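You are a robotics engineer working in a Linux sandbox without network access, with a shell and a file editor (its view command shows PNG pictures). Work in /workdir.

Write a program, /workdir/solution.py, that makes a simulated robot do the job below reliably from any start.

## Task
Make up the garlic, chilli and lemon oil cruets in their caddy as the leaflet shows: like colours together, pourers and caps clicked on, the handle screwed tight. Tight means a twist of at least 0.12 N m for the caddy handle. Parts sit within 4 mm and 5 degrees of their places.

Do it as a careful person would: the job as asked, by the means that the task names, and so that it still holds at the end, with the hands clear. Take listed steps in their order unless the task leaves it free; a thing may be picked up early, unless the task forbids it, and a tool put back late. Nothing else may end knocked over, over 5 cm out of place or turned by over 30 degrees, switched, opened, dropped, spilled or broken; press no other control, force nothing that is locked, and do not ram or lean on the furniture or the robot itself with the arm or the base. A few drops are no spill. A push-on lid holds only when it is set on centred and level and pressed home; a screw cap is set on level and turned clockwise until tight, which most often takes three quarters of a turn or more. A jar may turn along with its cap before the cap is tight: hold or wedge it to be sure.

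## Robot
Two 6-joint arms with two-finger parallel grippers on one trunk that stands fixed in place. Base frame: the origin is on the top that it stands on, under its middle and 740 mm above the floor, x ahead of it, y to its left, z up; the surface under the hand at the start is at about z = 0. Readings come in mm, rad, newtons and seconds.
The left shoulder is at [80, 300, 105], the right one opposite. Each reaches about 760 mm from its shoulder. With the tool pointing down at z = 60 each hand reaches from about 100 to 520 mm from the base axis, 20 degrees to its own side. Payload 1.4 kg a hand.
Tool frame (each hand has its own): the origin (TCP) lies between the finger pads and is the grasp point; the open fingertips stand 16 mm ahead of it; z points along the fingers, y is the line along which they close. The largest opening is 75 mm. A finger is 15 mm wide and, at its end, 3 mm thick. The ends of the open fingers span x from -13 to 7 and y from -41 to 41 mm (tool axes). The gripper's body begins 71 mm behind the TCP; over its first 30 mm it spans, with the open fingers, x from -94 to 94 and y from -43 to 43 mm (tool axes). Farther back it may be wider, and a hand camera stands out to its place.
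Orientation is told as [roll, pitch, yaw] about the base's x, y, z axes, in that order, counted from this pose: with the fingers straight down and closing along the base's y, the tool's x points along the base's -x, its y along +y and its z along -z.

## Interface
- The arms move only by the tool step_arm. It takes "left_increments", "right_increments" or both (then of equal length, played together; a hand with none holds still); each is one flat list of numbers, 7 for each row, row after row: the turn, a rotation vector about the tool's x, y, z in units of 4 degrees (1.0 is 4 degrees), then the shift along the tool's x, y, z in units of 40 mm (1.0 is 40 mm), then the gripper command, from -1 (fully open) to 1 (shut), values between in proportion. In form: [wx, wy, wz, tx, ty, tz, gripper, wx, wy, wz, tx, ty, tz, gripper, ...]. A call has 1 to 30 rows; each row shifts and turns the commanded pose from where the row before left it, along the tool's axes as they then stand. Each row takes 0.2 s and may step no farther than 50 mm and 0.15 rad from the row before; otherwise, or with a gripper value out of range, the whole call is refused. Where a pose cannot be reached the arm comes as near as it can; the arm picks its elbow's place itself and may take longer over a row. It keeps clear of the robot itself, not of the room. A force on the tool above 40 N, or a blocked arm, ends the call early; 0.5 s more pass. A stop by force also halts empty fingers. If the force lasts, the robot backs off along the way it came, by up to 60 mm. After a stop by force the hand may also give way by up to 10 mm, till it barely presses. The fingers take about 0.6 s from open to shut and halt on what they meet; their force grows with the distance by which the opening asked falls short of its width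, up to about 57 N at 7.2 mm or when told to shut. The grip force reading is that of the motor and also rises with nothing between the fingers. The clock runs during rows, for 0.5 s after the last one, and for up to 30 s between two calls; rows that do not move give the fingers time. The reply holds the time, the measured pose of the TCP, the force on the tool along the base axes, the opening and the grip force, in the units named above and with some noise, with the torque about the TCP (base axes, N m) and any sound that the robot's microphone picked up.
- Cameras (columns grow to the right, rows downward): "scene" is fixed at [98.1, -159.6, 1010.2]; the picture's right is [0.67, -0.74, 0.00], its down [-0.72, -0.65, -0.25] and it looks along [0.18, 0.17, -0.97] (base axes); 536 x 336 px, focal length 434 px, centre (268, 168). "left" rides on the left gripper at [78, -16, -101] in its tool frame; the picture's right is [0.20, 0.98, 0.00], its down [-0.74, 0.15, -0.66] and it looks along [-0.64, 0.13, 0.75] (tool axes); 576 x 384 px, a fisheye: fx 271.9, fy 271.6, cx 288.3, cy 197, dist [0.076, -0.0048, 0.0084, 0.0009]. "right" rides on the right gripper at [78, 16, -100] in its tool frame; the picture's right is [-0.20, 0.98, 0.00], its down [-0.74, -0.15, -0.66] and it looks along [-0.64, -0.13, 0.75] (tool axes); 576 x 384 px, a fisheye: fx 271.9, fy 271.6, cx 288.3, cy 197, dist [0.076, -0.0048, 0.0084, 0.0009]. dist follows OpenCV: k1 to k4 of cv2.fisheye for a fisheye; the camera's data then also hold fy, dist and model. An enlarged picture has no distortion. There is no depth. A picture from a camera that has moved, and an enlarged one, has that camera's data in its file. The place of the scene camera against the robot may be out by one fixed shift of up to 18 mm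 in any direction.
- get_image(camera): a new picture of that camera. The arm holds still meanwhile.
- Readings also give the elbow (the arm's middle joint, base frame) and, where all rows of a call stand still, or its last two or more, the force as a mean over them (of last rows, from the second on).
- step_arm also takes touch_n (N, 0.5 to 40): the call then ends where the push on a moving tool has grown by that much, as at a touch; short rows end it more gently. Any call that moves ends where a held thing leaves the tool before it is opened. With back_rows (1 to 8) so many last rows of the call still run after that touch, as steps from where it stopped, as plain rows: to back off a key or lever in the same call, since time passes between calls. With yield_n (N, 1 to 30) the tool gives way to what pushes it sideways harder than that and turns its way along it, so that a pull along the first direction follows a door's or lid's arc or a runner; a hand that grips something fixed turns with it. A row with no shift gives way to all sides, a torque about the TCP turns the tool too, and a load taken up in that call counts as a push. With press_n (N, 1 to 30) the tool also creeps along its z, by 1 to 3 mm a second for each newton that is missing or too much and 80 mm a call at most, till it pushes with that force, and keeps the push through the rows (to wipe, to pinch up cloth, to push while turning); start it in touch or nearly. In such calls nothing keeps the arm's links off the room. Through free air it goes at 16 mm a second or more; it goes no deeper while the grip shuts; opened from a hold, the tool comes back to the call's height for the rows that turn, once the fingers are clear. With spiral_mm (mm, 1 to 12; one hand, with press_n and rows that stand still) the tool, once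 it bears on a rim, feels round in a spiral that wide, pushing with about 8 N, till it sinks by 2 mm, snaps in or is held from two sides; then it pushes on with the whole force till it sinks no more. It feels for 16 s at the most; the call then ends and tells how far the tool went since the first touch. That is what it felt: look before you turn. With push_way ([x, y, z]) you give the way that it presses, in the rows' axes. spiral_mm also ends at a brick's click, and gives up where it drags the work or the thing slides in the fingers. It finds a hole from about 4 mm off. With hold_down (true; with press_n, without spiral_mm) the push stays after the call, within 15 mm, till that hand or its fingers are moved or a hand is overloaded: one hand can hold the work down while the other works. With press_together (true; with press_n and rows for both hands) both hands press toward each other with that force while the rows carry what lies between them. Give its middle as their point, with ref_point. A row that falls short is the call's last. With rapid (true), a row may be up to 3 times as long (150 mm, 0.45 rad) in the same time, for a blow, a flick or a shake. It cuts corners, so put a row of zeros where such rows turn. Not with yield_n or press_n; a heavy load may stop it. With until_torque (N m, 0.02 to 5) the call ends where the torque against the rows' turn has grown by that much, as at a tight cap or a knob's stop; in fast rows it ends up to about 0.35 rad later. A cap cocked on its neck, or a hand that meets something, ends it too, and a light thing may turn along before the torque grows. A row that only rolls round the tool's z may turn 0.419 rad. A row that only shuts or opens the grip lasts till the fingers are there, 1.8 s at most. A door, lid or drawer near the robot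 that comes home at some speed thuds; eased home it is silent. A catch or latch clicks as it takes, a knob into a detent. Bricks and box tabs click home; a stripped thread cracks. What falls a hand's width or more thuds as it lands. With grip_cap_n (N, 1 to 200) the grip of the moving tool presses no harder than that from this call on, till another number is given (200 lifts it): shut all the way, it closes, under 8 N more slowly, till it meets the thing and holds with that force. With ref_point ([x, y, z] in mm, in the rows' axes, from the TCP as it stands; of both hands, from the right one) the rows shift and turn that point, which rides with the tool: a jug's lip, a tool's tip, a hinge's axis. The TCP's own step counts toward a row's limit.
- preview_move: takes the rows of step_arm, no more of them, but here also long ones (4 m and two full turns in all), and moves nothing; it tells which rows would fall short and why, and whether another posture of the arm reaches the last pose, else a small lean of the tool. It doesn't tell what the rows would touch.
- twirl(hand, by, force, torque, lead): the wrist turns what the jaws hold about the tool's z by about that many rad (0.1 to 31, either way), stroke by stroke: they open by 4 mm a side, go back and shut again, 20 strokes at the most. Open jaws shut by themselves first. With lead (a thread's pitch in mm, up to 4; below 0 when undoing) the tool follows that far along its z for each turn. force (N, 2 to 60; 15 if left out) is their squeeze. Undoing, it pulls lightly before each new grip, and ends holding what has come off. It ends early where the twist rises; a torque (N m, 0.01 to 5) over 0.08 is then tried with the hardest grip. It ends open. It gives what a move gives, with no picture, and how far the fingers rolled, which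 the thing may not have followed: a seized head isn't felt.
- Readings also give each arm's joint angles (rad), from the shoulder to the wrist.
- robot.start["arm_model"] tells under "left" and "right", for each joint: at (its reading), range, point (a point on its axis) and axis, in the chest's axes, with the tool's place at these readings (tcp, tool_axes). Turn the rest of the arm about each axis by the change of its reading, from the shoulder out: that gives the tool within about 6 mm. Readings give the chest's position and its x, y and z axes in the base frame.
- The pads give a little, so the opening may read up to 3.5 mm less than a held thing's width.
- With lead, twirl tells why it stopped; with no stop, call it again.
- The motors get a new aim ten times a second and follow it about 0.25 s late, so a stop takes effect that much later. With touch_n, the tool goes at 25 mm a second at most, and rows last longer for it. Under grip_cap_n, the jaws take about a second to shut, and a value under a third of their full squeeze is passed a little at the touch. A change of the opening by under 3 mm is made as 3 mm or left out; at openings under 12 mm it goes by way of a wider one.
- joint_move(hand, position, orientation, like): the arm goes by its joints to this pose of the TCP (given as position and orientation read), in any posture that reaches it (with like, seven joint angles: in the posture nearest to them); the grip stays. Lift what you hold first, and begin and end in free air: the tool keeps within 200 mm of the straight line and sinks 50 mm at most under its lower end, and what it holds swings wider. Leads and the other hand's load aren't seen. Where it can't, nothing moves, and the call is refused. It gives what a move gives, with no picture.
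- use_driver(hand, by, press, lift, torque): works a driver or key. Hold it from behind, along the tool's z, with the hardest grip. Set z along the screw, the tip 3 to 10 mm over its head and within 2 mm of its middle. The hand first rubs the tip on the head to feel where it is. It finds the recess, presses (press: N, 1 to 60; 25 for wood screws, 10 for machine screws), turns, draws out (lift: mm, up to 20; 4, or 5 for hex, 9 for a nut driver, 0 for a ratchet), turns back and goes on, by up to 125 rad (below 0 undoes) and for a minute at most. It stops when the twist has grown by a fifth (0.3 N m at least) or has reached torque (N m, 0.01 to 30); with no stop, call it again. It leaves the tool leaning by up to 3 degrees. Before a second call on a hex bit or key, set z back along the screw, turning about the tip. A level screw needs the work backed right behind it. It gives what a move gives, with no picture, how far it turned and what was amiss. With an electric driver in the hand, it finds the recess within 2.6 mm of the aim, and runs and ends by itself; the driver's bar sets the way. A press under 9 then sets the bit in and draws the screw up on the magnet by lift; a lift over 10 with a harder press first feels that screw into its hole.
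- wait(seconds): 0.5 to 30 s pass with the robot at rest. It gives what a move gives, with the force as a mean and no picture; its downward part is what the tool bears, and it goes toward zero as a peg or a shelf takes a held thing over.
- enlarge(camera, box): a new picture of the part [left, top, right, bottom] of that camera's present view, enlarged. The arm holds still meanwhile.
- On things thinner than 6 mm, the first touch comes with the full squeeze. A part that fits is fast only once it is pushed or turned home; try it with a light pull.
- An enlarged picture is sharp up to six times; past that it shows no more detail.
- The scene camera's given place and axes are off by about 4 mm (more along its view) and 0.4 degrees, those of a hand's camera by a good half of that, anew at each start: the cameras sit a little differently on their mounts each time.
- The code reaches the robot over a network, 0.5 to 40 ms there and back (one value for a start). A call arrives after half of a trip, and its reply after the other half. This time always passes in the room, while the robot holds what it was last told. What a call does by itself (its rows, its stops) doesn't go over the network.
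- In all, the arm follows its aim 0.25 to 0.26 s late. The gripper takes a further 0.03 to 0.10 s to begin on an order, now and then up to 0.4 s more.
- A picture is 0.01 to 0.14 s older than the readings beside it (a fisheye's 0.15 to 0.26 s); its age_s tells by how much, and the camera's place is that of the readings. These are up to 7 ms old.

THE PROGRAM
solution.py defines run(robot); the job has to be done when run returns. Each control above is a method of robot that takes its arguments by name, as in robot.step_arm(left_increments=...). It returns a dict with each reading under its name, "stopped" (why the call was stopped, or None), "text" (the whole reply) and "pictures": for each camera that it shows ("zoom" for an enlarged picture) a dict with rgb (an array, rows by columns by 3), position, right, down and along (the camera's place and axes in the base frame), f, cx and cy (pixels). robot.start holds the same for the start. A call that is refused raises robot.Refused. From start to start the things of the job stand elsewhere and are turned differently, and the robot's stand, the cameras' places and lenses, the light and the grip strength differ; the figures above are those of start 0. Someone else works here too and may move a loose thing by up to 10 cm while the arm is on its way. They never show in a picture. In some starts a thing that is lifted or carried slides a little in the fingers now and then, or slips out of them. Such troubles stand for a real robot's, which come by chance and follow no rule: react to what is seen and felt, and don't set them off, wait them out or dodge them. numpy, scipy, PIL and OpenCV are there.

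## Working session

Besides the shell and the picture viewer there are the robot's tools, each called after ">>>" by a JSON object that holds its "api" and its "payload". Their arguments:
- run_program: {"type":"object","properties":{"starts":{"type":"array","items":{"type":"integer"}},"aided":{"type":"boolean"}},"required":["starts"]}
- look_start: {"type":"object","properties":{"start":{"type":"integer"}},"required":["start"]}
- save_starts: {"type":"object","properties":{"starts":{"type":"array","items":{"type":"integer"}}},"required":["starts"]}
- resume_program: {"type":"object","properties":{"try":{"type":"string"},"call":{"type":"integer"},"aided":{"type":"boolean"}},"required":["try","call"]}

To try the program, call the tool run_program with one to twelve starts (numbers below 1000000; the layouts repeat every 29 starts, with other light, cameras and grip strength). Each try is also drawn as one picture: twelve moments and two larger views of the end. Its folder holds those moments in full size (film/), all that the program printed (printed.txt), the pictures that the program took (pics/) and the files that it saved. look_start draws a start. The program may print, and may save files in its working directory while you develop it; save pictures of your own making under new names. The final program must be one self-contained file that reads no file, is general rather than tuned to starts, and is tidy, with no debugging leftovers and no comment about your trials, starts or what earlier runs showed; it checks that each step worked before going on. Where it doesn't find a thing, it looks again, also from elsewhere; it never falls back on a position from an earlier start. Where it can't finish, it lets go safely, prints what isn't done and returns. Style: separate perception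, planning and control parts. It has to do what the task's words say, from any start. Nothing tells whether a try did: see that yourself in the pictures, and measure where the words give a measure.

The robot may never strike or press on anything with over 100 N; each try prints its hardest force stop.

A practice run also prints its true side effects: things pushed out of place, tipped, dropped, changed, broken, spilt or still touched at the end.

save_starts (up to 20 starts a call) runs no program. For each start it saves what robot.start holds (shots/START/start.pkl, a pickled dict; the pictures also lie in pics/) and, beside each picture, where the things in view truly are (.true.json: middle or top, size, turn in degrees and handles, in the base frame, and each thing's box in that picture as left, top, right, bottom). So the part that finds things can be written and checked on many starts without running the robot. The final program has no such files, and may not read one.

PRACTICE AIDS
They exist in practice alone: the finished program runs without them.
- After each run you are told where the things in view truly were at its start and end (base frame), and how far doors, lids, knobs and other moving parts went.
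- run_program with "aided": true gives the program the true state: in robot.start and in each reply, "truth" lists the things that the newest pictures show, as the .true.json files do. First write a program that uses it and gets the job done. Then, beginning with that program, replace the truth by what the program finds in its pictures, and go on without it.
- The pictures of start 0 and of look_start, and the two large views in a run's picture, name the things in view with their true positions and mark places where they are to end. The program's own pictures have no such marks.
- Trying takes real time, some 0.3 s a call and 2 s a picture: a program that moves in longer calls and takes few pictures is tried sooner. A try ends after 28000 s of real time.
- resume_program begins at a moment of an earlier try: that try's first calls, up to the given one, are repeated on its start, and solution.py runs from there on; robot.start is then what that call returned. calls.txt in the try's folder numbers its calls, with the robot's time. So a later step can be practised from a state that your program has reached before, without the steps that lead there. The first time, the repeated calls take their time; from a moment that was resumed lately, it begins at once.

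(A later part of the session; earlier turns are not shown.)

View /workdir/view/a.png

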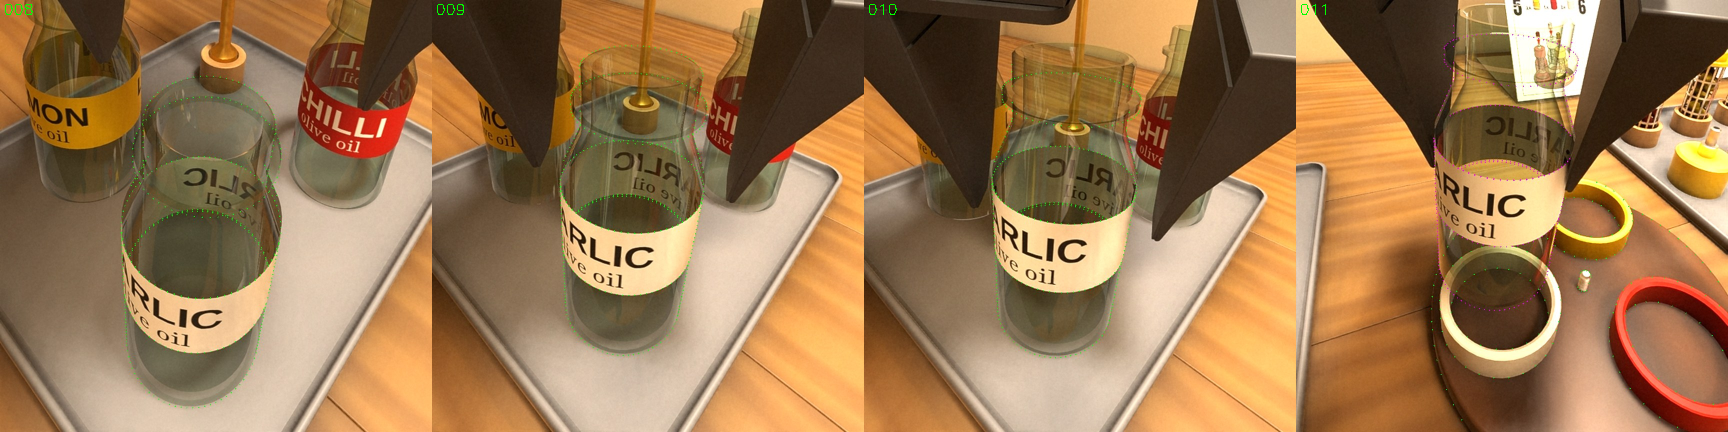

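```bash
cd /workdir && ls && wc -l src/*.py && cat src/a_model.py
```

```text
__pycache__
_all.py
build.py
cal0.pkl
cal0.py
cal1.pkl
cal1.py
cal2.py
cfg.json
colstat.py
dev.py
exp.py
fingercal.py
kin.py
mont.py
pics
rect.py
rig.py
runs
shots
showlog.py
solution.py
src
start0
t1.py
t2.py
traycal.py
truth.py
view
vis0.py
  322 src/a_model.py
  364 src/b_see.py
  248 src/c_belief.py
  224 src/d_eyes.py
  372 src/e_plan.py
  134 src/f_control.py
  318 src/g_job.py
   98 src/z_debug.py
 2080 total
"""Makes up three oil cruets in their caddy, in the order of the leaflet.

The program has five parts: models of the robot and of the parts, perception,
planning, control, and the job itself. Lengths are in mm, angles in rad, and a
pose is a 4 x 4 matrix in the base frame unless its name says otherwise.
"""
import itertools
import math
from collections import namedtuple

import cv2
import numpy as np
from scipy.spatial import ConvexHull

# ======================================================================
# Models: geometry
# ======================================================================

DEG = math.pi / 180
UP = np.array([0.0, 0.0, 1.0])
TOOL_DOWN = np.diag([-1.0, 1.0, -1.0])


def norm(v):
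    return float(np.linalg.norm(v))


def unit(v):
    return v / (np.linalg.norm(v, axis=-1, keepdims=True) + 1e-12)


def ramp(x, low, high):
    return np.clip((x - low) / (high - low), 0, 1)


def wrap(angle):
    return (angle + math.pi) % (2 * math.pi) - math.pi


def level(heading):
    """The level unit vector with this heading."""
    return np.array([math.cos(heading), math.sin(heading), 0.0])


def heading_of(v):
    return math.atan2(v[1], v[0])


def rot(vector):
    return cv2.Rodrigues(np.array(vector, float))[0]


def rot_vector(matrix):
    skew = (matrix - matrix.T)[[2, 0, 1], [1, 2, 0]] / 2
    cos = (np.trace(matrix) - 1) / 2
    if cos < -0.9:
        return cv2.Rodrigues(np.ascontiguousarray(matrix))[0].ravel()
    return unit(skew) * math.atan2(norm(skew), cos)


def rot_onto(a, b):
    """The least rotation that takes direction a to direction b."""
    axis = np.cross(a, b)
    if norm(axis) < 1e-9:
        axis = np.cross(a, [0.6, 0.8, 0.0])
    return rot(unit(axis) * math.atan2(norm(np.cross(a, b)), np.dot(a, b)))


def pose(position=(0, 0, 0), rotation=None):
    out = np.eye(4)
    out[:3, 3] = position
    if rotation is not None:
        out[:3, :3] = rotation
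    return out


def inverse(p):
    return pose(-p[:3, :3].T @ p[:3, 3], p[:3, :3].T)


def apply(p, points):
    return np.asarray(points, float) @ p[:3, :3].T + p[:3, 3]


def shifted(p, shift):
    return pose(p[:3, 3] + shift, p[:3, :3])


def turned(p, vector, about):
    """The pose p turned by a rotation vector about a point."""
    r = rot(vector)
    return pose(about - r @ about, r) @ p


def motion(twist):
    """The small motion with this shift (first three) and turn (last three)."""
    return pose(twist[:3], rot(twist[3:]))


def twist_of(p):
    return np.r_[p[:3, 3], rot_vector(p[:3, :3])]


def adjoint(p):
    """Takes twists from the frame p to the frame that p is given in."""
    out = np.zeros((6, 6))
    out[:3, :3] = out[3:, 3:] = p[:3, :3]
    out[:3, 3:] = np.cross(p[:3, 3], p[:3, :3].T).T
    return out


def lean_of(p):
    """How far the z axis of a pose is from upright."""
    return math.acos(np.clip(p[2, 2], -1, 1))


def tool_rotation(heading, tilt):
    """Fingers down with the camera behind, then tilted forward to the heading."""
    return rot(UP * heading) @ rot([0, -tilt, 0]) @ TOOL_DOWN


# ======================================================================
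# Models: the robot
# ======================================================================

SIDES = ("left", "right")
MOVING_JOINTS = [0, 1, 3, 4, 5, 6]
MAX_OPENING = 75.0
FINGERTIP = 16.0

# The two edges of a finger that its camera sees against the background, from
# the tip back: x, distance outward from the pad's face, z (tool axes).
FINGER_BACK = np.array([(-5.6, 0.3, 16), (-18.6, 0.27, 1.6), (-39.5, 1.7, -21.6),
                        (-56, 2.84, -39.6)])
FINGER_FRONT = np.array([(5.4, 2.94, 14.9), (5.55, 7.65, -11.9), (5.7, 12.4, -23.7),
                         (5.7, 18.8, -39)])


def read_pose(reading, side):
    """The tool's pose as a reading gives it."""
    roll, pitch, yaw = np.eye(3) * reading[side + "_orientation"]
    return pose(reading[side + "_position"], rot(yaw) @ rot(pitch) @ rot(roll) @ TOOL_DOWN)


class Kinematics:
    """An arm as its motors reckon it: a base turn, three pitch joints, a side tilt, a roll."""

    SHOULDER_OUT, UPPER_ARM, FOREARM, WRIST_DROP = 20.0, 264.0, np.array([245.0, 0, 60.0]), 74.0
    WRIST_IN_TOOL = np.array([-44.0, 0.0, -166.3])
    LINK_KG = (1.2, 0.9, 0.6, 1.0)

    def __init__(self, start, side):
        model = start["arm_model"][side]
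        self.limits = np.array(model["range"])[MOVING_JOINTS]
        self.base = np.array([*model["point"][0][:2], start["chest position"][2]])
        self.hand = math.copysign(1, model["axis"][0][2])

    def chain(self, q):
        """The tool's pose, a point on each joint's axis, and these axes."""
        frame = rot(UP * self.hand * q[0])
        across = frame[:, 1]
        shoulder = self.base + self.SHOULDER_OUT * frame[:, 0]
        elbow = shoulder + frame @ rot([0, q[1], 0]) @ (self.UPPER_ARM * UP)
        pitch = elbow + frame @ rot([0, q[1] + q[2] - math.pi / 2, 0]) @ self.FOREARM
        frame = frame @ rot([0, q[1] + q[2] + q[3] - math.pi, 0])
        wrist = pitch - self.WRIST_DROP * frame[:, 2]
        side_axis = -self.hand * frame[:, 0]
        frame = rot(side_axis * (q[4] - math.pi / 2)) @ frame
        roll_axis = -self.hand * frame[:, 2]
        frame = rot(roll_axis * q[5]) @ frame @ TOOL_DOWN
        tool = pose(wrist - frame @ self.WRIST_IN_TOOL, frame)
        points = np.array([self.base, shoulder, elbow, pitch, wrist, wrist])
        axes = np.array([self.hand * UP, across, across, across, side_axis, roll_axis])
        return tool, points, axes

    def solve(self, tool):
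        """Joint angles for a tool pose, whatever their limits; None beyond the arm's length."""
        wrist = apply(tool, self.WRIST_IN_TOOL) - self.base
        turn = heading_of(wrist)
        m = rot(-UP * turn) @ tool[:3, :3] @ TOOL_DOWN
        pitch = math.atan2(m[0, 2], m[2, 2])
        out = math.hypot(*wrist[:2]) - self.SHOULDER_OUT + self.WRIST_DROP * math.sin(pitch)
        high = wrist[2] + self.WRIST_DROP * math.cos(pitch)
        span, upper, fore = math.hypot(out, high), self.UPPER_ARM, norm(self.FOREARM)
        bend = (span ** 2 - upper ** 2 - fore ** 2) / (2 * upper * fore)
        if abs(bend) >= 1:
            return None
        bend = math.acos(bend)
        shoulder = math.atan2(out, high) - math.atan2(
            fore * math.sin(bend), upper + fore * math.cos(bend))
        elbow = bend + math.atan2(self.FOREARM[2], self.FOREARM[0])
        return np.array([self.hand * turn, shoulder, elbow, pitch + math.pi - shoulder - elbow,
                         math.pi / 2 + self.hand * math.asin(np.clip(m[1, 2], -1, 1)),
                         -self.hand * math.atan2(m[1, 0], m[1, 1])])

    def joint_twists(self, q):
        """The twist (base frame) that each joint gives the tool, as columns."""
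        _, points, axes = self.chain(q)
        return np.vstack([np.cross(points, axes).T, axes.T])

    def weight_torques(self, q):
        """Roughly what the arm's own weight loads each joint with, in N m."""
        tool, points, axes = self.chain(q)
        middles = [*(points[1:4] + points[2:5]) / 2, apply(tool, [-35, 0, -100])]
        torques = np.zeros(6)
        for middle, kg, joints in zip(middles, self.LINK_KG, (2, 3, 4, 6)):
            arm = middle - points[:joints]
            torques[:joints] += 0.00981 * kg * (
                arm[:, 0] * axes[:joints, 1] - arm[:, 1] * axes[:joints, 0])
        return torques


# ======================================================================
# Models: the parts
# ======================================================================

PLAIN, WHITE, RED, YELLOW, OWN = range(5)
COLOURS = {WHITE: "white", RED: "red", YELLOW: "yellow"}
TRAY_FLOOR, TRAY_RIM = 4.0, 10.0
TRAY_HALF = np.array([115.0, 120.0])
STAND_ROW = 70.0
CADDY_FLOOR = 14.0
RING_SPREAD = 52.0
STUD_TOP = 26.0


class Lathe:
    """A surface of revolution about an upright axis.

    profile: (radius, height) corners, going outward, up, then inward.
    tint: its colour, one for all faces or one for each.
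    creases: the corners that show as an edge even where both faces are seen.
    trust: how much its edges count in a fit.
    """

    def __init__(self, profile, tint=PLAIN, creases=(), trust=1.0, opaque=True, at=(0, 0, 0)):
        self.profile = np.array(profile, float)
        self.tints = np.broadcast_to(tint, len(profile) - 1)
        self.creases, self.trust, self.opaque = creases, trust, opaque
        self.at = np.array(at, float)


def ring_place(colour):
    """The middle of a ring's floor in the caddy's frame."""
    return RING_SPREAD * level(120 * DEG * (colour - WHITE)) + CADDY_FLOOR * UP


RING = [(29, 0), (31.5, 0), (31.5, 15.3), (30.8, 16), (27.5, 16), (26.8, 15.3), (26.8, 0), (29, 0)]
SHAPES = {
    "caddy": [
        Lathe([(0, 2), (88, 2), (88, 12), (86, 14), (0, 14)], trust=0.4),
        Lathe([(0, 14), (3, 14), (3, 25), (2, STUD_TOP), (0, STUD_TOP)]),
        *[Lathe(RING, colour, at=ring_place(colour)) for colour in COLOURS]],
    "cruet": [
        Lathe([(26, 55), (26, 40), (26.2, 40), (26.2, 70), (26, 70), (26, 55)],
              (PLAIN, OWN, OWN, OWN, PLAIN), creases=(2, 3)),
        Lathe([(0, 0), (24, 0), (26, 2), (26, 39), (25.9, 39)], trust=0.3, opaque=False),
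        Lathe([(26, 74), (19, 92), (19, 100), (22, 100), (22, 103), (19, 103), (19, 114),
               (18, 115), (0, 115)], trust=0.3, opaque=False)],
    "infuser": [
        Lathe([(0, 85), (18, 85), (18, 88), (12.5, 88), (12.5, 98), (11.5, 99), (0, 99)],
              OWN, creases=(2, 4)),
        Lathe([(0, 0), (14, 0), (14, 85), (0, 85)], trust=0.0)],
    "pourer": [
        Lathe([(0, 0), (23.5, 0), (23.5, 29), (21.5, 31), (0, 31)], OWN, creases=(2,)),
        Lathe([(7, 31), (7, 41.7), (4, 41.7), (4, 57), (3, 58), (0, 58)], trust=0.5)],
    "cap": [
        Lathe([(0, 19), (4.5, 19), (4.5, 0), (8, 0), (8, 19.2), (5.2, 22), (0, 22)], OWN)],
    "handle": [
        Lathe([(0, 0), (7, 0), (7, 20), (4, 24), (4, 190), (7, 190), (14, 196), (14, 214),
               (10, 220), (0, 220)])],
    "infuser stand": [
        Lathe([(0, 0), (20, 0), (20, 21.5), (16, 21.5), (16, 1), (0, 1)], creases=(2,))],
    "handle stand": [
        Lathe([(0, 0), (13, 0), (13, 20), (8.5, 20), (8.5, 1), (0, 1)], creases=(2,))],
    "tray": [],
    "ring": [Lathe(RING, OWN)],
}

# The room that each kind of thing takes up, as cylinders: radius, foot, top.
BULK = {
    "caddy": [(88, 0, 14), (84, 14, 30)],
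    "cruet": [(26, 0, 80), (22.5, 80, 115)],
    "infuser": [(14, 0, 85), (18, 85, 88), (12.5, 88, 99)],
    "pourer": [(23.5, 0, 31), (7, 31, 42), (4, 42, 58)],
    "cap": [(8, 0, 22)],
    "handle": [(7, 0, 24), (4, 24, 190), (14, 190, 220)],
    "infuser stand": [(20, 0, 21.5)],
    "handle stand": [(13, 0, 20)],
    "tray": [(0, 0, TRAY_RIM)],
}

# How a part is handled: the width it is gripped by, the lowest that a fingertip
# may come on it, what it sits on, how high on that, how deep it goes on or in,
# and the push that clicks it home.
Handling = namedtuple("Handling", "width lowest support seat depth push")
HANDLING = {
    "cruet": Handling(52, 51, "caddy", CADDY_FLOOR, 16, 0),
    "infuser": Handling(25, 89.5, "cruet", 30, 85, 0),
    "pourer": Handling(47, 8, "cruet", 103, 26, 30),
    "cap": Handling(16, 5, "pourer", 41.7, 16.3, 20),
    "handle": Handling(28, 194, "caddy", CADDY_FLOOR, 12, 0),
}

# A part on its side: the height of its foot's middle, and the slope of its axis.
LYING = {"cruet": (26, 0), "infuser": (14, 4 / 85), "pourer": (23.5, 0), "cap": (8, 0),
         "handle": (7, 7 / 196)}


def height_of(kind):
    return BULK[kind][-1][2]


def width_of(kind):
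    return 2 * max(radius for radius, _, _ in BULK[kind])


def lying_pose(kind, middle, heading):
    """A part on its side, its middle over this point of a level top, its top toward the heading."""
    high, slope = LYING[kind]
    foot = middle - level(heading) * height_of(kind) / 2 + UP * high
    return pose(foot, rot(UP * heading) @ rot([0, math.pi / 2 - slope, 0]))
```

```bash
cd /workdir && cat src/b_see.py src/c_belief.py
```

```text
# ======================================================================
# Perception: pictures
# ======================================================================

WOOD_CHROMA = np.array([0.36, 0.59])


def sample(image, uv):
    """The image's values at these (column, row) places; uv has three axes."""
    uv = uv.astype(np.float32)
    values = cv2.remap(image, uv[..., 0], uv[..., 1], cv2.INTER_LINEAR,
                       borderMode=cv2.BORDER_REPLICATE)
    return values.reshape(*uv.shape[:2], -1)


def chroma(image):
    """Log red over green, log green over blue, and log brightness."""
    log = np.log(image + 6)
    return np.dstack([log[..., 0] - log[..., 1], log[..., 1] - log[..., 2], log[..., 1]])


def wood_colour(rgb):
    """The chroma of the table top, which fills most of the upper half of a hand's view."""
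    values = chroma(rgb[10:190, 20:-20].astype(np.float32)).reshape(-1, 3)
    near = np.linalg.norm(values[:, :2] - WOOD_CHROMA, axis=1) < 0.25
    return np.median(values[near], axis=0) if near.sum() > 2000 else np.r_[WOOD_CHROMA, 4.4]


class Picture:
    """One picture with its lens, and the maps of colour and edge direction drawn from it."""

    def __init__(self, data, wood):
        self.image = cv2.GaussianBlur(data["rgb"].astype(np.float32), (0, 0), 0.7)
        self.size = np.array(data["rgb"].shape[1::-1])
        self.focal = np.array([data["f"], data.get("fy", data["f"])])
        self.centre = np.array([data["cx"], data["cy"]]) - 0.5
        self.fisheye = np.array(data["dist"]) if data.get("model") == "fisheye" else None
        axes = np.array([data["right"], data["down"], data["along"]]).T
        self.given_pose = pose(data["position"], rot(cv2.Rodrigues(axes)[0]))
        self.wood = wood
        self._maps = {}

    def project(self, points):
        """Pixels of points given in the camera's frame."""
        xy, z = points[..., :2], points[..., 2:]
        if self.fisheye is None:
            return xy / np.maximum(z, 1e-3) * self.focal + self.centre
        radius = np.hypot(xy[..., :1], xy[..., 1:]) + 1e-9
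        angle = np.minimum(np.arctan2(radius, z), 1.5)
        bent = angle * np.polyval([*self.fisheye[::-1], 1], angle ** 2)
        return xy * (bent / radius) * self.focal + self.centre

    def pixel_rates(self, points):
        """How the pixel of each point moves with the point: n x 2 x 3."""
        steps = self.project(points[:, None] + 0.05 * np.eye(3)) - self.project(points)[:, None]
        return steps.transpose(0, 2, 1) / 0.05

    def holds(self, uv, margin=3):
        return np.all((uv > margin) & (uv < self.size - 1 - margin), axis=-1)

    def maps(self, blur):
        """Colour classes (plain, white, red, yellow) and edge direction at about this blur."""
        octave = max(0, round(2 * math.log2(blur / 0.7)))
        if octave not in self._maps:
            blur = 0.7 * 2 ** (octave / 2)
            values = chroma(cv2.GaussianBlur(self.image, (0, 0), 0.6 * blur))
            values -= (self.wood - np.r_[WOOD_CHROMA, 0]).astype(np.float32)
            a, b, light = cv2.split(values)
            tints = np.dstack([np.zeros_like(a),
                               ramp(np.hypot(a, b), 0.52, 0.32) * ramp(light, -0.7, 0.9),
                               ramp(a - 1.3 * b, 0.12, 0.35), ramp(b - 2 * a, 0.15, 0.45)])
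            values = cv2.GaussianBlur(values * np.float32([1, 0.7, 0.6]), (0, 0), 0.5 * blur)
            dx, dy = (cv2.Sobel(values, -1, *order) * (blur / 8) for order in ((1, 0), (0, 1)))
            xx, xy, yy = (cv2.GaussianBlur((p * q).sum(axis=2), (0, 0), 0.6 * blur)
                          for p, q in ((dx, dx), (dx, dy), (dy, dy)))
            ways = np.dstack([xx - yy, 2 * xy]) / (xx + yy + 0.025 ** 2)[..., None]
            self._maps[octave] = tints, ways
        return self._maps[octave]


# ======================================================================
# Perception: the outline that a thing should show
# ======================================================================

# Points on edges in a thing's frame, with the edge's direction, the way out of
# the thing (zero at a crease), the colour inside and the weight of each.
Outline = namedtuple("Outline", "points along outward tints trust")


def subset(outline, chosen):
    return Outline(*(field[chosen] for field in outline))


def joined(outlines):
    return Outline(*(np.concatenate(fields) for fields in zip(*outlines)))


def lathe_outline(lathe, eye, spacing):
    """The rims and sides of a lathe as seen from eye, hidden or not."""
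    eye = eye - lathe.at
    reach, bearing = math.hypot(*eye[:2]) + 1e-9, heading_of(eye)
    corners = lathe.profile
    runs = np.diff(corners, axis=0)
    normals = unit(runs[:, ::-1] * [1, -1])
    rows = [np.zeros((0, 9))]

    def add(angles, place, along, outward, tints):
        columns = np.broadcast_arrays(angles, *place, *along, *outward, tints)
        rows.append(np.column_stack(columns))

    for i in range(1, len(corners) - 1):
        radius, height = corners[i]
        count = max(12, int(2 * math.pi * radius / spacing))
        angles = np.arange(count) * 2 * math.pi / count
        before, after = (n[0] * (reach * np.cos(angles) - radius) + n[1] * (eye[2] - height) > 0
                         for n in normals[i - 1:i + 1])
        tints = np.where(before, lathe.tints[i - 1], lathe.tints[i])
        if runs[i - 1] @ normals[i] > 0:
            rim = before != after
            add(angles[rim], corners[i], (1, 0, 0), normals[i - 1] + normals[i], tints[rim])
        if i in lathe.creases:
            add(angles[before & after], corners[i], (1, 0, 0), (0, 0), tints[before & after])
    for corner, run, normal, tint in zip(corners, runs, normals, lathe.tints):
        if normal[0] < 0.2 or norm(run) < 2.5:
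            continue
        cos = (corner[0] - normal[1] * (eye[2] - corner[1]) / normal[0]) / reach
        if abs(cos) < 1:
            count = max(1, int(norm(run) / spacing))
            places = corner + (np.arange(count)[:, None] + 0.5) / count * run
            for angle in (-math.acos(cos), math.acos(cos)):
                add(angle, places.T, (0, *unit(run)), normal, tint)
    angle, radius, height, a_round, a_out, a_up, o_out, o_up, tints = np.vstack(rows).T
    out = np.column_stack([np.cos(angle + bearing), np.sin(angle + bearing), 0 * angle])

    def vectors(outward, upward):
        return out * outward[:, None] + UP * upward[:, None]

    return Outline(vectors(radius, height) + lathe.at,
                   vectors(a_out, a_up) + np.cross(UP, out) * a_round[:, None],
                   vectors(o_out, o_up), tints.astype(int), np.full(len(angle), lathe.trust))


def lathe_hides(lathe, eye, points, skin):
    """Which of the points lie behind the lathe by more than skin, seen from eye."""
    rays = points - eye
    far = np.linalg.norm(rays, axis=1)[:, None]
    (x, y, z), (dx, dy, dz) = eye - lathe.at, (rays / far).T[:, :, None]
    (r0, z0), (r1, z1) = lathe.profile[:-1].T, lathe.profile[1:].T
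    flat = z0 == z1
    slope = (r1 - r0) / np.where(flat, 1, z1 - z0)
    wide = r0 + slope * (z - z0)
    a = dx ** 2 + dy ** 2 - (slope * dz) ** 2 + 1e-12
    b = x * dx + y * dy - wide * slope * dz
    square = b ** 2 - a * (x ** 2 + y ** 2 - wide ** 2)
    t = (z0 - z) / (dz + 1e-12)
    across = np.hypot(x + t * dx, y + t * dy)
    hit = flat & (t > 0) & (t < far - skin) & ((across - r0) * (across - r1) < 0)
    for sign in (-1, 1):
        t = (sign * np.sqrt(np.abs(square)) - b) / a
        hit |= ((square > 0) & (t > 0) & (t < far - skin)
                & ((z + t * dz - z0) * (z + t * dz - z1) < 0))
    return hit.any(axis=1)


def block_hides(planes, eye, points, swell):
    """Which points lie behind a convex block, given by its faces and swollen by so much."""
    start = planes[:, :3] @ eye + planes[:, 3] - swell
    rate = (points - eye) @ planes[:, :3].T
    t = -start / (rate + 1e-12)
    enter = np.where(rate < 0, t, 0).max(axis=1)
    return enter < np.minimum(np.where(rate >= 0, t, 1).min(axis=1), 1)


FINGER_BLOCK = ConvexHull(np.vstack([
    FINGER_BACK, FINGER_FRONT,
    [(5.6, 0, 16), (5.6, 0, -60), (5.6, 27, -60), (-75, 0, -60), (-75, 20, -60)]])).equations
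PALM_BLOCK = ConvexHull(list(itertools.product((-90, 12), (-64, 64), (-59, -82)))).equations


def gripper_hides(opening, eye, points, swell=0.6):
    """Which points the gripper hides from its own camera; all in the tool's frame."""
    hidden = block_hides(PALM_BLOCK, eye, points, swell)
    for mirror in ([1, 1, 1], [1, -1, 1]):
        shift = np.array([0, opening / 2, 0])
        hidden |= block_hides(FINGER_BLOCK, eye * mirror - shift, points * mirror - shift, swell)
    return hidden


def straight_outline(a, b, outward, spacing, trust=1.0):
    """The outline of a straight edge from a to b."""
    count = int(norm(b - a) / spacing) + 1
    return Outline(a + (np.arange(count)[:, None] + 0.5) / count * (b - a),
                   np.tile(unit(b - a), (count, 1)), np.tile(outward, (count, 1)),
                   np.full(count, PLAIN), np.full(count, trust))


def finger_outline(opening):
    """The outline of both fingers in the tool's frame."""
    pieces = []
    for edge, outward in ((FINGER_BACK, (-1, -1, 1)), (FINGER_FRONT, (0, 1, 0))):
        for mirror in np.array([(1, 1, 1), (1, -1, 1)]):
            corners = (edge + [0, opening / 2, 0]) * mirror
            pieces += [straight_outline(a, b, outward * mirror, 1.5)
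                       for a, b in zip(corners[:-1], corners[1:])]
    return joined(pieces)


def tray_outline():
    """The straight parts of the outer edge of the tray's rim."""
    pieces = []
    for outward in map(level, np.arange(4) * math.pi / 2):
        middle = outward * [*TRAY_HALF - 0.3, 0] + UP * (TRAY_RIM - 1.2)
        half = np.cross(UP, outward) * [*TRAY_HALF - 16, 0]
        pieces.append(straight_outline(middle - half, middle + half, outward, 4, 0.03))
    return joined(pieces)


def own_outline(kind, colour, eye, spacing):
    """The outline that a thing shows to an eye in its frame, with nothing else in the way."""
    if kind == "tray":
        return tray_outline()
    outline = joined([lathe_outline(lathe, eye, spacing) for lathe in SHAPES[kind] if lathe.trust])
    outline.tints[outline.tints == OWN] = colour
    return subset(outline, ~thing_hides(kind, eye, outline.points, 1.5))


def thing_hides(kind, eye, points, skin):
    hidden = np.zeros(len(points), bool)
    for lathe in SHAPES[kind]:
        if lathe.opaque:
            hidden |= lathe_hides(lathe, eye, points, skin)
    return hidden


# ======================================================================
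# Perception: matching an outline to a picture
# ======================================================================

# A thing's pose in the camera's frame, what the picture tells about a twist of
# that pose (information matrix and vector), how well its edges and colours
# matched, and the square of how many sigmas it lies from where it was expected.
Fit = namedtuple("Fit", "pose information pull matched tinted surprise")
INDEPENDENT_EDGES = 24


def edge_pixels(picture, seen_pose, outline):
    """Pixels of an outline, its outward normals there, and the pixels' rates of motion."""
    points = apply(seen_pose, outline.points)
    rates = picture.pixel_rates(points) @ seen_pose[:3, :3]
    along, outward = (np.einsum("nij,nj->ni", rates, v) for v in (outline.along, outline.outward))
    normals = unit(along[:, ::-1] * [1, -1])
    normals[(normals * outward).sum(axis=1) < 0] *= -1
    return picture.project(points), normals, rates


def pixels_per_mm(picture, seen_pose, outline):
    middle = apply(seen_pose, outline.points.mean(axis=0))
    return norm(picture.pixel_rates(middle[None])) / math.sqrt(2)


def shift_scores(picture, seen_pose, outline, shifts, step):
    """How well the outline's edges and colours match after each shift (camera frame)."""
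    scale = pixels_per_mm(picture, seen_pose, outline)
    tints, ways = picture.maps(max(1.0, 0.55 * step * scale))
    _, normals, _ = edge_pixels(picture, seen_pose, outline)
    uv = picture.project(apply(seen_pose, outline.points) + shifts[:, None])
    weights = outline.trust * picture.holds(uv)
    doubled = np.column_stack([normals[:, 0] ** 2 - normals[:, 1] ** 2, 2 * normals.prod(axis=1)])
    edges = ((sample(ways, uv) * doubled).sum(axis=2) * weights).sum(axis=1) / outline.trust.sum()
    tinted = np.flatnonzero(outline.tints)
    if len(tinted) < 4:
        return edges
    inset = normals[tinted] * max(1.5, 1.7 * scale) * outline.outward[tinted].any(axis=1)[:, None]
    inside, outside = (sample(tints, uv[:, tinted] + way)[:, np.arange(len(tinted)),
                                                          outline.tints[tinted]]
                       for way in (-inset, 2 * inset))
    colour = ((inside - 0.4 * outside) * weights[:, tinted]).mean(axis=1)
    return 0.6 * edges + 0.5 * colour


def edge_candidates(picture, uv, normals, outline, reach, inset):
    """Edges along each normal: their distances, their merits, and the colour inside them."""
    offsets = np.arange(-reach - inset, reach + inset + 0.1, 0.5)
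    places = uv[:, None] + offsets[:, None] * normals[:, None]
    beside = (normals[:, ::-1] * [1, -1])[:, None]
    values = sum(sample(picture.image, places + k * beside) for k in (-1.2, 0, 1.2)) / 3
    tint = sample(picture.maps(0.7)[0], places)[np.arange(len(uv)), :, outline.tints]
    pad = int(2 * inset)
    slope = np.linalg.norm(values[:, 2:] - values[:, :-2], axis=2)
    low, mid, high = (slope[:, pad - 1 + k:len(offsets) - pad - 1 + k] for k in (-1, 0, 1))
    distances = offsets[pad:-pad] + 0.25 * np.clip(
        (low - high) / (low - 2 * mid + high - 1e-9), -2, 2)
    merits = ((mid >= low) & (mid > high)) * mid ** 2 / (mid ** 2 + 7.0 ** 2)
    inside, outside = tint[:, :-2 * pad], tint[:, 2 * pad:]
    vivid = ((outline.tints > WHITE) & outline.outward.any(axis=1))[:, None]
    merits *= np.where(vivid, (0.15 + 0.85 * inside) * (1 - 0.6 * outside), 1)
    return distances, merits, inside


def fit_outline(picture, seen_pose, outline, spread, start, slack_mm):
    """Draws an outline onto the picture's edges.

    spread is the covariance of a twist of seen_pose. The search begins at the
    pose start and looks slack_mm to either side of each edge. A seventh unknown
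    takes up a swelling or shrinking of the whole outline by blur or glare.
    """
    scale = pixels_per_mm(picture, start, outline)
    fine = max(0.55, 0.22 * scale)
    prior = np.zeros((7, 7))
    prior[:6, :6] = np.linalg.inv(spread + np.diag([1e-4] * 3 + [1e-8] * 3))
    prior[6, 6] = 1 / (0.25 ** 2 + (0.05 * scale) ** 2)
    worth = outline.trust * min(1, INDEPENDENT_EDGES / outline.trust.sum()) / fine ** 2
    state = np.r_[twist_of(inverse(seen_pose) @ start), 0.0]
    for stage in (1.0, 0.6, 0.3):
        reach = math.ceil(max(3 * fine, stage * slack_mm * scale))
        uv, normals, rates = edge_pixels(picture, seen_pose @ motion(state[:6]), outline)
        distances, merits, inside = edge_candidates(
            picture, uv, normals, outline, reach, max(2, round(0.8 * scale)))
        push = np.einsum("ni,nij->nj", normals, rates)
        jacobian = np.column_stack([push, np.cross(outline.points, push),
                                    outline.outward.any(axis=1)])
        origin, rows = np.r_[state[:6], 0.0], np.arange(len(uv))
        for width in np.geomspace(max(0.6 * reach, fine), max(0.25 * reach, fine), 6):
            misses = distances - (jacobian @ (state - origin))[:, None]
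            weights = merits / (1 + (misses / width) ** 2) ** 2
            best = weights.argmax(axis=1)
            weights = weights[rows, best] * worth
            information = jacobian.T @ (jacobian * weights[:, None])
            pull = jacobian.T @ (weights * distances[rows, best]) + information @ origin
            state = np.linalg.solve(information + prior, pull)
    near = np.exp(-0.5 * (misses[rows, best] / (1.3 * fine)) ** 2)
    matched = np.average(near * ramp(merits[rows, best], 0.03, 0.3), weights=outline.trust)
    tinted = [inside[rows, best][outline.tints == colour].mean() / (0.5 if colour == WHITE else 1)
              for colour in COLOURS if (outline.tints == colour).sum() >= 6]
    swell = information[:6, 6] / (information[6, 6] + prior[6, 6])
    return Fit(seen_pose @ motion(state[:6]),
               information[:6, :6] - np.outer(swell, information[6, :6]),
               pull[:6] - swell * pull[6], matched, min(tinted, default=1.0),
               state[:6] @ prior[:6, :6] @ state[:6])


def best_start(picture, seen_pose, outline, spread):
    """The shift of seen_pose, within its spread, that matches best; and how coarse that was."""
    middle = outline.points.mean(axis=0)
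    carry = seen_pose[:3, :3] @ adjoint(pose(-middle))[:3]
    variances, axes = np.linalg.eigh(carry @ spread @ carry.T)
    sigmas = np.sqrt(np.maximum(variances, 1e-6))
    scale = pixels_per_mm(picture, seen_pose, outline)
    rates = picture.pixel_rates(apply(seen_pose, outline.points[::4])) @ axes
    seen_sigmas = sigmas * np.sqrt((rates ** 2).sum(axis=1).mean(axis=0)) / scale
    if seen_sigmas.max() < 0.6:
        return seen_pose, 1.8
    step = max(0.8, 1 / scale)
    while np.prod(2 * np.round(3 * seen_sigmas / step) + 1) > 2500:
        step *= 1.2
    counts = np.round(3 * seen_sigmas / step).astype(int)
    grid = np.array(list(itertools.product(
        *(np.arange(-n, n + 1) * step / sigma for n, sigma in zip(counts, seen_sigmas)))))
    shifts = (grid * sigmas) @ axes.T
    sparse = subset(outline, slice(None, None, 1 + len(outline.points) // 150))
    scores = shift_scores(picture, seen_pose, sparse, shifts, step) - 0.01 * (grid ** 2).sum(axis=1)
    return shifted(seen_pose, shifts[scores.argmax()]), 1.5 + step


# ======================================================================
# Perception: what is believed about the arms and the parts
# ======================================================================

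class Frame:
    """An uncertain pose in the frame of its parent, or of the base if it has none."""

    size = 6

    def __init__(self, parent=None, local=None):
        self.parent, self.local = parent, np.eye(4) if local is None else local
        self.span = None

    @property
    def pose(self):
        return self.local if self.parent is None else self.parent.pose @ self.local

    @property
    def root(self):
        return self if self.parent is None else self.parent.root

    def own_rates(self):
        return adjoint(self.pose)

    def correct(self, errors):
        self.local = self.local @ motion(errors)


class Tool(Frame):
    """Where a tool truly is.

    Each joint is off its reading by an offset, a share of its angle, a sag under
    the arm's weight, and a drift that changes as the arm moves.
    """

    size = 24
    SIGMAS = DEG * np.array([2, 2, 2, 2, 2, 2,
                             0.7, 0.7, 0.7, 0.7, 0.7, 0.7,
                             0, 0.25, 0.9, 0.9, 0.9, 0.9,
                             0.15, 0.2, 0.25, 0.3, 0.3, 0.3])
    DRIFT_ANGLE = 1.0
    REST = np.array([0, 0.2, 1.5, 1.2, math.pi / 2, 0])

    def __init__(self, start, side):
        super().__init__()
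        self.side, self.kinematics = side, Kinematics(start, side)
        self.errors = np.zeros(self.size)
        self.opening = start[side + "_width"]
        self.set_reading(read_pose(start, side))
        picture = Picture(start["pictures"][side], None)
        self.given_mount = inverse(self.reading) @ picture.given_pose
        self.lens = picture
        self.camera = Frame(self, self.given_mount)

    def error_terms(self, q):
        return np.hstack([np.eye(6), np.diag(q - self.REST),
                          np.diag(self.kinematics.weight_torques(q)), np.eye(6)])

    def set_reading(self, reading):
        self.reading, self.read_joints = reading, self.kinematics.solve(reading)
        self.terms = self.error_terms(self.read_joints)
        self.correct(0)

    def correct(self, errors):
        self.errors = self.errors + errors
        self.joints = self.read_joints + self.terms @ self.errors
        self.local = self.kinematics.chain(self.joints)[0]

    def own_rates(self):
        return self.kinematics.joint_twists(self.joints) @ self.terms

    def joints_to_read(self, joints, rounds=3):
        """What the joints read when they truly stand at these angles."""
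        read = joints - (self.joints - self.read_joints)
        for _ in range(rounds):
            read = joints - self.error_terms(read) @ self.errors
        return read

    def pose_to_read(self, tool):
        """What the tool reads when it truly has this pose."""
        joints = self.kinematics.solve(tool)
        return None if joints is None else self.kinematics.chain(self.joints_to_read(joints))[0]


class Part(Frame):
    """A thing on the table. It is known from its first sight on, and found while it is not lost."""

    def __init__(self, kind, colour=PLAIN):
        super().__init__()
        self.kind, self.colour = kind, colour
        self.name = f"{COLOURS.get(colour, '')} {kind}".strip()
        self.known = self.found = self.seated = False

    @property
    def middle(self):
        return apply(self.pose, UP * height_of(self.kind) / 2)

    @property
    def held(self):
        return isinstance(self.parent, Tool)

    @property
    def upright(self):
        return lean_of(self.pose) < 25 * DEG


class Belief:
    """A Kalman filter over the errors of both arms, their cameras and all parts."""

    MOUNT_SIGMAS = np.array([1.5, 1.5, 3, 0.25 * DEG, 0.25 * DEG, 0.25 * DEG])

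    def __init__(self, start):
        self.tools = {side: Tool(start, side) for side in SIDES}
        self.parts = {(kind, colour): Part(kind, colour) for colour in COLOURS
                      for kind in ("cruet", "infuser", "pourer", "cap", "infuser stand")}
        self.parts.update({(kind, PLAIN): Part(kind)
                           for kind in ("caddy", "handle", "handle stand", "tray")})
        self.caddy, self.tray = self.part("caddy"), self.part("tray")
        self.frames = [*self.tools.values(), *(tool.camera for tool in self.tools.values()),
                       *self.parts.values()]
        self.size = 0
        for frame in self.frames:
            frame.span = slice(self.size, self.size + frame.size)
            self.size += frame.size
        self.covariance = np.zeros((self.size, self.size))
        for tool in self.tools.values():
            self.covariance[tool.span, tool.span] = np.diag(tool.SIGMAS ** 2)
            self.covariance[tool.camera.span, tool.camera.span] = np.diag(self.MOUNT_SIGMAS ** 2)

    def part(self, kind, colour=PLAIN):
        return self.parts.get((kind, colour)) or self.parts.get((kind, PLAIN))

    def found_parts(self):
        return [part for part in self.parts.values()
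                if part.found and getattr(part.root, "found", True)]

    def held_by(self, tool):
        return next((part for part in self.parts.values() if part.parent is tool), None)

    def seat_of(self, part):
        """What a part belongs on, and the pose it belongs in, in that thing's frame."""
        handling = HANDLING[part.kind]
        place = ring_place(part.colour) if part.kind == "cruet" else UP * handling.seat
        return self.part(handling.support, part.colour), pose(place)

    def floor_heights(self, points):
        """The height of the top that a loose thing would rest on at each point."""
        heights = np.zeros(len(points))
        if self.tray.known:
            local = apply(inverse(self.tray.pose), points)
            heights[np.all(np.abs(local[:, :2]) < TRAY_HALF, axis=1)] = TRAY_FLOOR
        return heights

    def rates(self, frame):
        """The twist (base frame) that each error of the belief gives a frame."""
        if frame is None:
            return np.zeros((6, self.size))
        rates = self.rates(frame.parent)
        rates[:, frame.span] += frame.own_rates()
        return rates

    def relation(self, frame, to):
        """A frame's pose in another, and the twist (own frame) that each error gives it there."""
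        local = frame.pose if to is None else inverse(to.pose) @ frame.pose
        return local, adjoint(inverse(frame.pose)) @ (self.rates(frame) - self.rates(to))

    def spread(self, rates):
        return rates @ self.covariance @ rates.T

    def learn(self, rates, information, pull):
        """Takes in a measurement of the twist that these rates give."""
        shared = self.covariance @ rates.T
        gain = shared @ np.linalg.inv(np.eye(len(pull)) + information @ rates @ shared)
        self.covariance -= gain @ information @ shared.T
        self.covariance = (self.covariance + self.covariance.T) / 2
        errors = gain @ pull
        for frame in self.frames:
            frame.correct(errors[frame.span])

    def take_reading(self, side, reading):
        tool = self.tools[side]
        before = tool.read_joints
        tool.set_reading(reading)
        self.let_drift(tool, np.abs(tool.read_joints - before).sum())

    def let_drift(self, tool, angle):
        """The arm's drift changes as it does over so much motion of its joints."""
        keep = math.exp(-angle / tool.DRIFT_ANGLE)
        drift = slice(tool.span.stop - 6, tool.span.stop)
        self.covariance[drift] *= keep
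        self.covariance[:, drift] *= keep
        self.covariance[drift, drift] += np.diag(tool.SIGMAS[-6:] ** 2) * (1 - keep ** 2)
        tool.correct(np.r_[np.zeros(18), (keep - 1) * tool.errors[-6:]])

    def put(self, part, parent, local):
        """Forgets where a part was, and takes it to be just here."""
        part.parent, part.local = parent, local
        self.covariance[part.span] = 0
        self.covariance[:, part.span] = 0

    def loosen(self, frame, shift, turn, about=None):
        """Adds doubt (mm, degrees) along the axes of the pose about, or else its own."""
        carry = np.eye(6) if about is None else adjoint(inverse(frame.pose) @ about)
        sigmas = np.r_[np.ones(3) * shift, np.ones(3) * turn * DEG]
        self.covariance[frame.span, frame.span] += carry @ np.diag(sigmas ** 2) @ carry.T

    def attach(self, part, parent):
        """From now on the part moves with this parent."""
        local, rates = self.relation(part, parent)
        change = np.eye(self.size)
        change[part.span] = rates
        self.covariance = change @ self.covariance @ change.T
        part.parent, part.local = parent, local

    def require(self, part, to, wanted, shift, turn, axes=None):
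        """Takes in that the part has the wanted pose in the frame to, give or take so much."""
        local, rates = self.relation(part, to)
        carry = np.eye(6) if axes is None else adjoint(inverse(axes) @ local)
        sigmas = np.r_[np.ones(3) * shift, np.ones(3) * turn * DEG]
        information = carry.T @ np.diag(sigmas ** -2.0) @ carry
        self.learn(rates, information, information @ twist_of(inverse(local) @ wanted))

    def grasp(self, part, tool):
        """The fingers have closed on the part: it lies midway between them and goes with them."""
        pinch = tool.pose @ pose(UP * 8)
        self.loosen(part, (0.3, 3, 0.3), (2, 0.7, 2), pinch)
        self.attach(part, tool)
        axis = part.local[:3, 2]
        nearest = part.local[:3, 3] + axis * (axis @ (UP * 8 - part.local[:3, 3]))
        squared = rot_vector(rot_onto(axis, unit(axis * [1, 0, 1])))
        wanted = shifted(turned(part.local, squared, nearest), nearest * [0, -1, 0])
        self.require(part, tool, wanted, (1e3, 0.25, 1e3), (0.7, 1e3, 0.7), pose(nearest))
        self.let_drift(tool, 0.3)

    def place_tray(self):
        """Places the pourers' tray by the row of stands at its back."""
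        row = np.array([self.part("infuser", colour).middle for colour in COLOURS])
        pourers = np.mean([self.part("pourer", colour).middle for colour in COLOURS], axis=0)
        back = np.cross(np.linalg.svd(row - row.mean(axis=0))[2][0], UP)
        heading = heading_of(back * (back @ (row.mean(axis=0) - pourers)))
        middle = row.mean(axis=0) * [1, 1, 0] - STAND_ROW * level(heading)
        anchor = self.part("infuser", RED)
        self.put(self.tray, anchor, inverse(anchor.pose) @ pose(middle, rot(UP * heading)))
        self.attach(self.tray, None)
        self.loosen(self.tray, (1.5, 1.5, 0), (0, 0, 0.7))
        self.tray.known = self.tray.found = True
```

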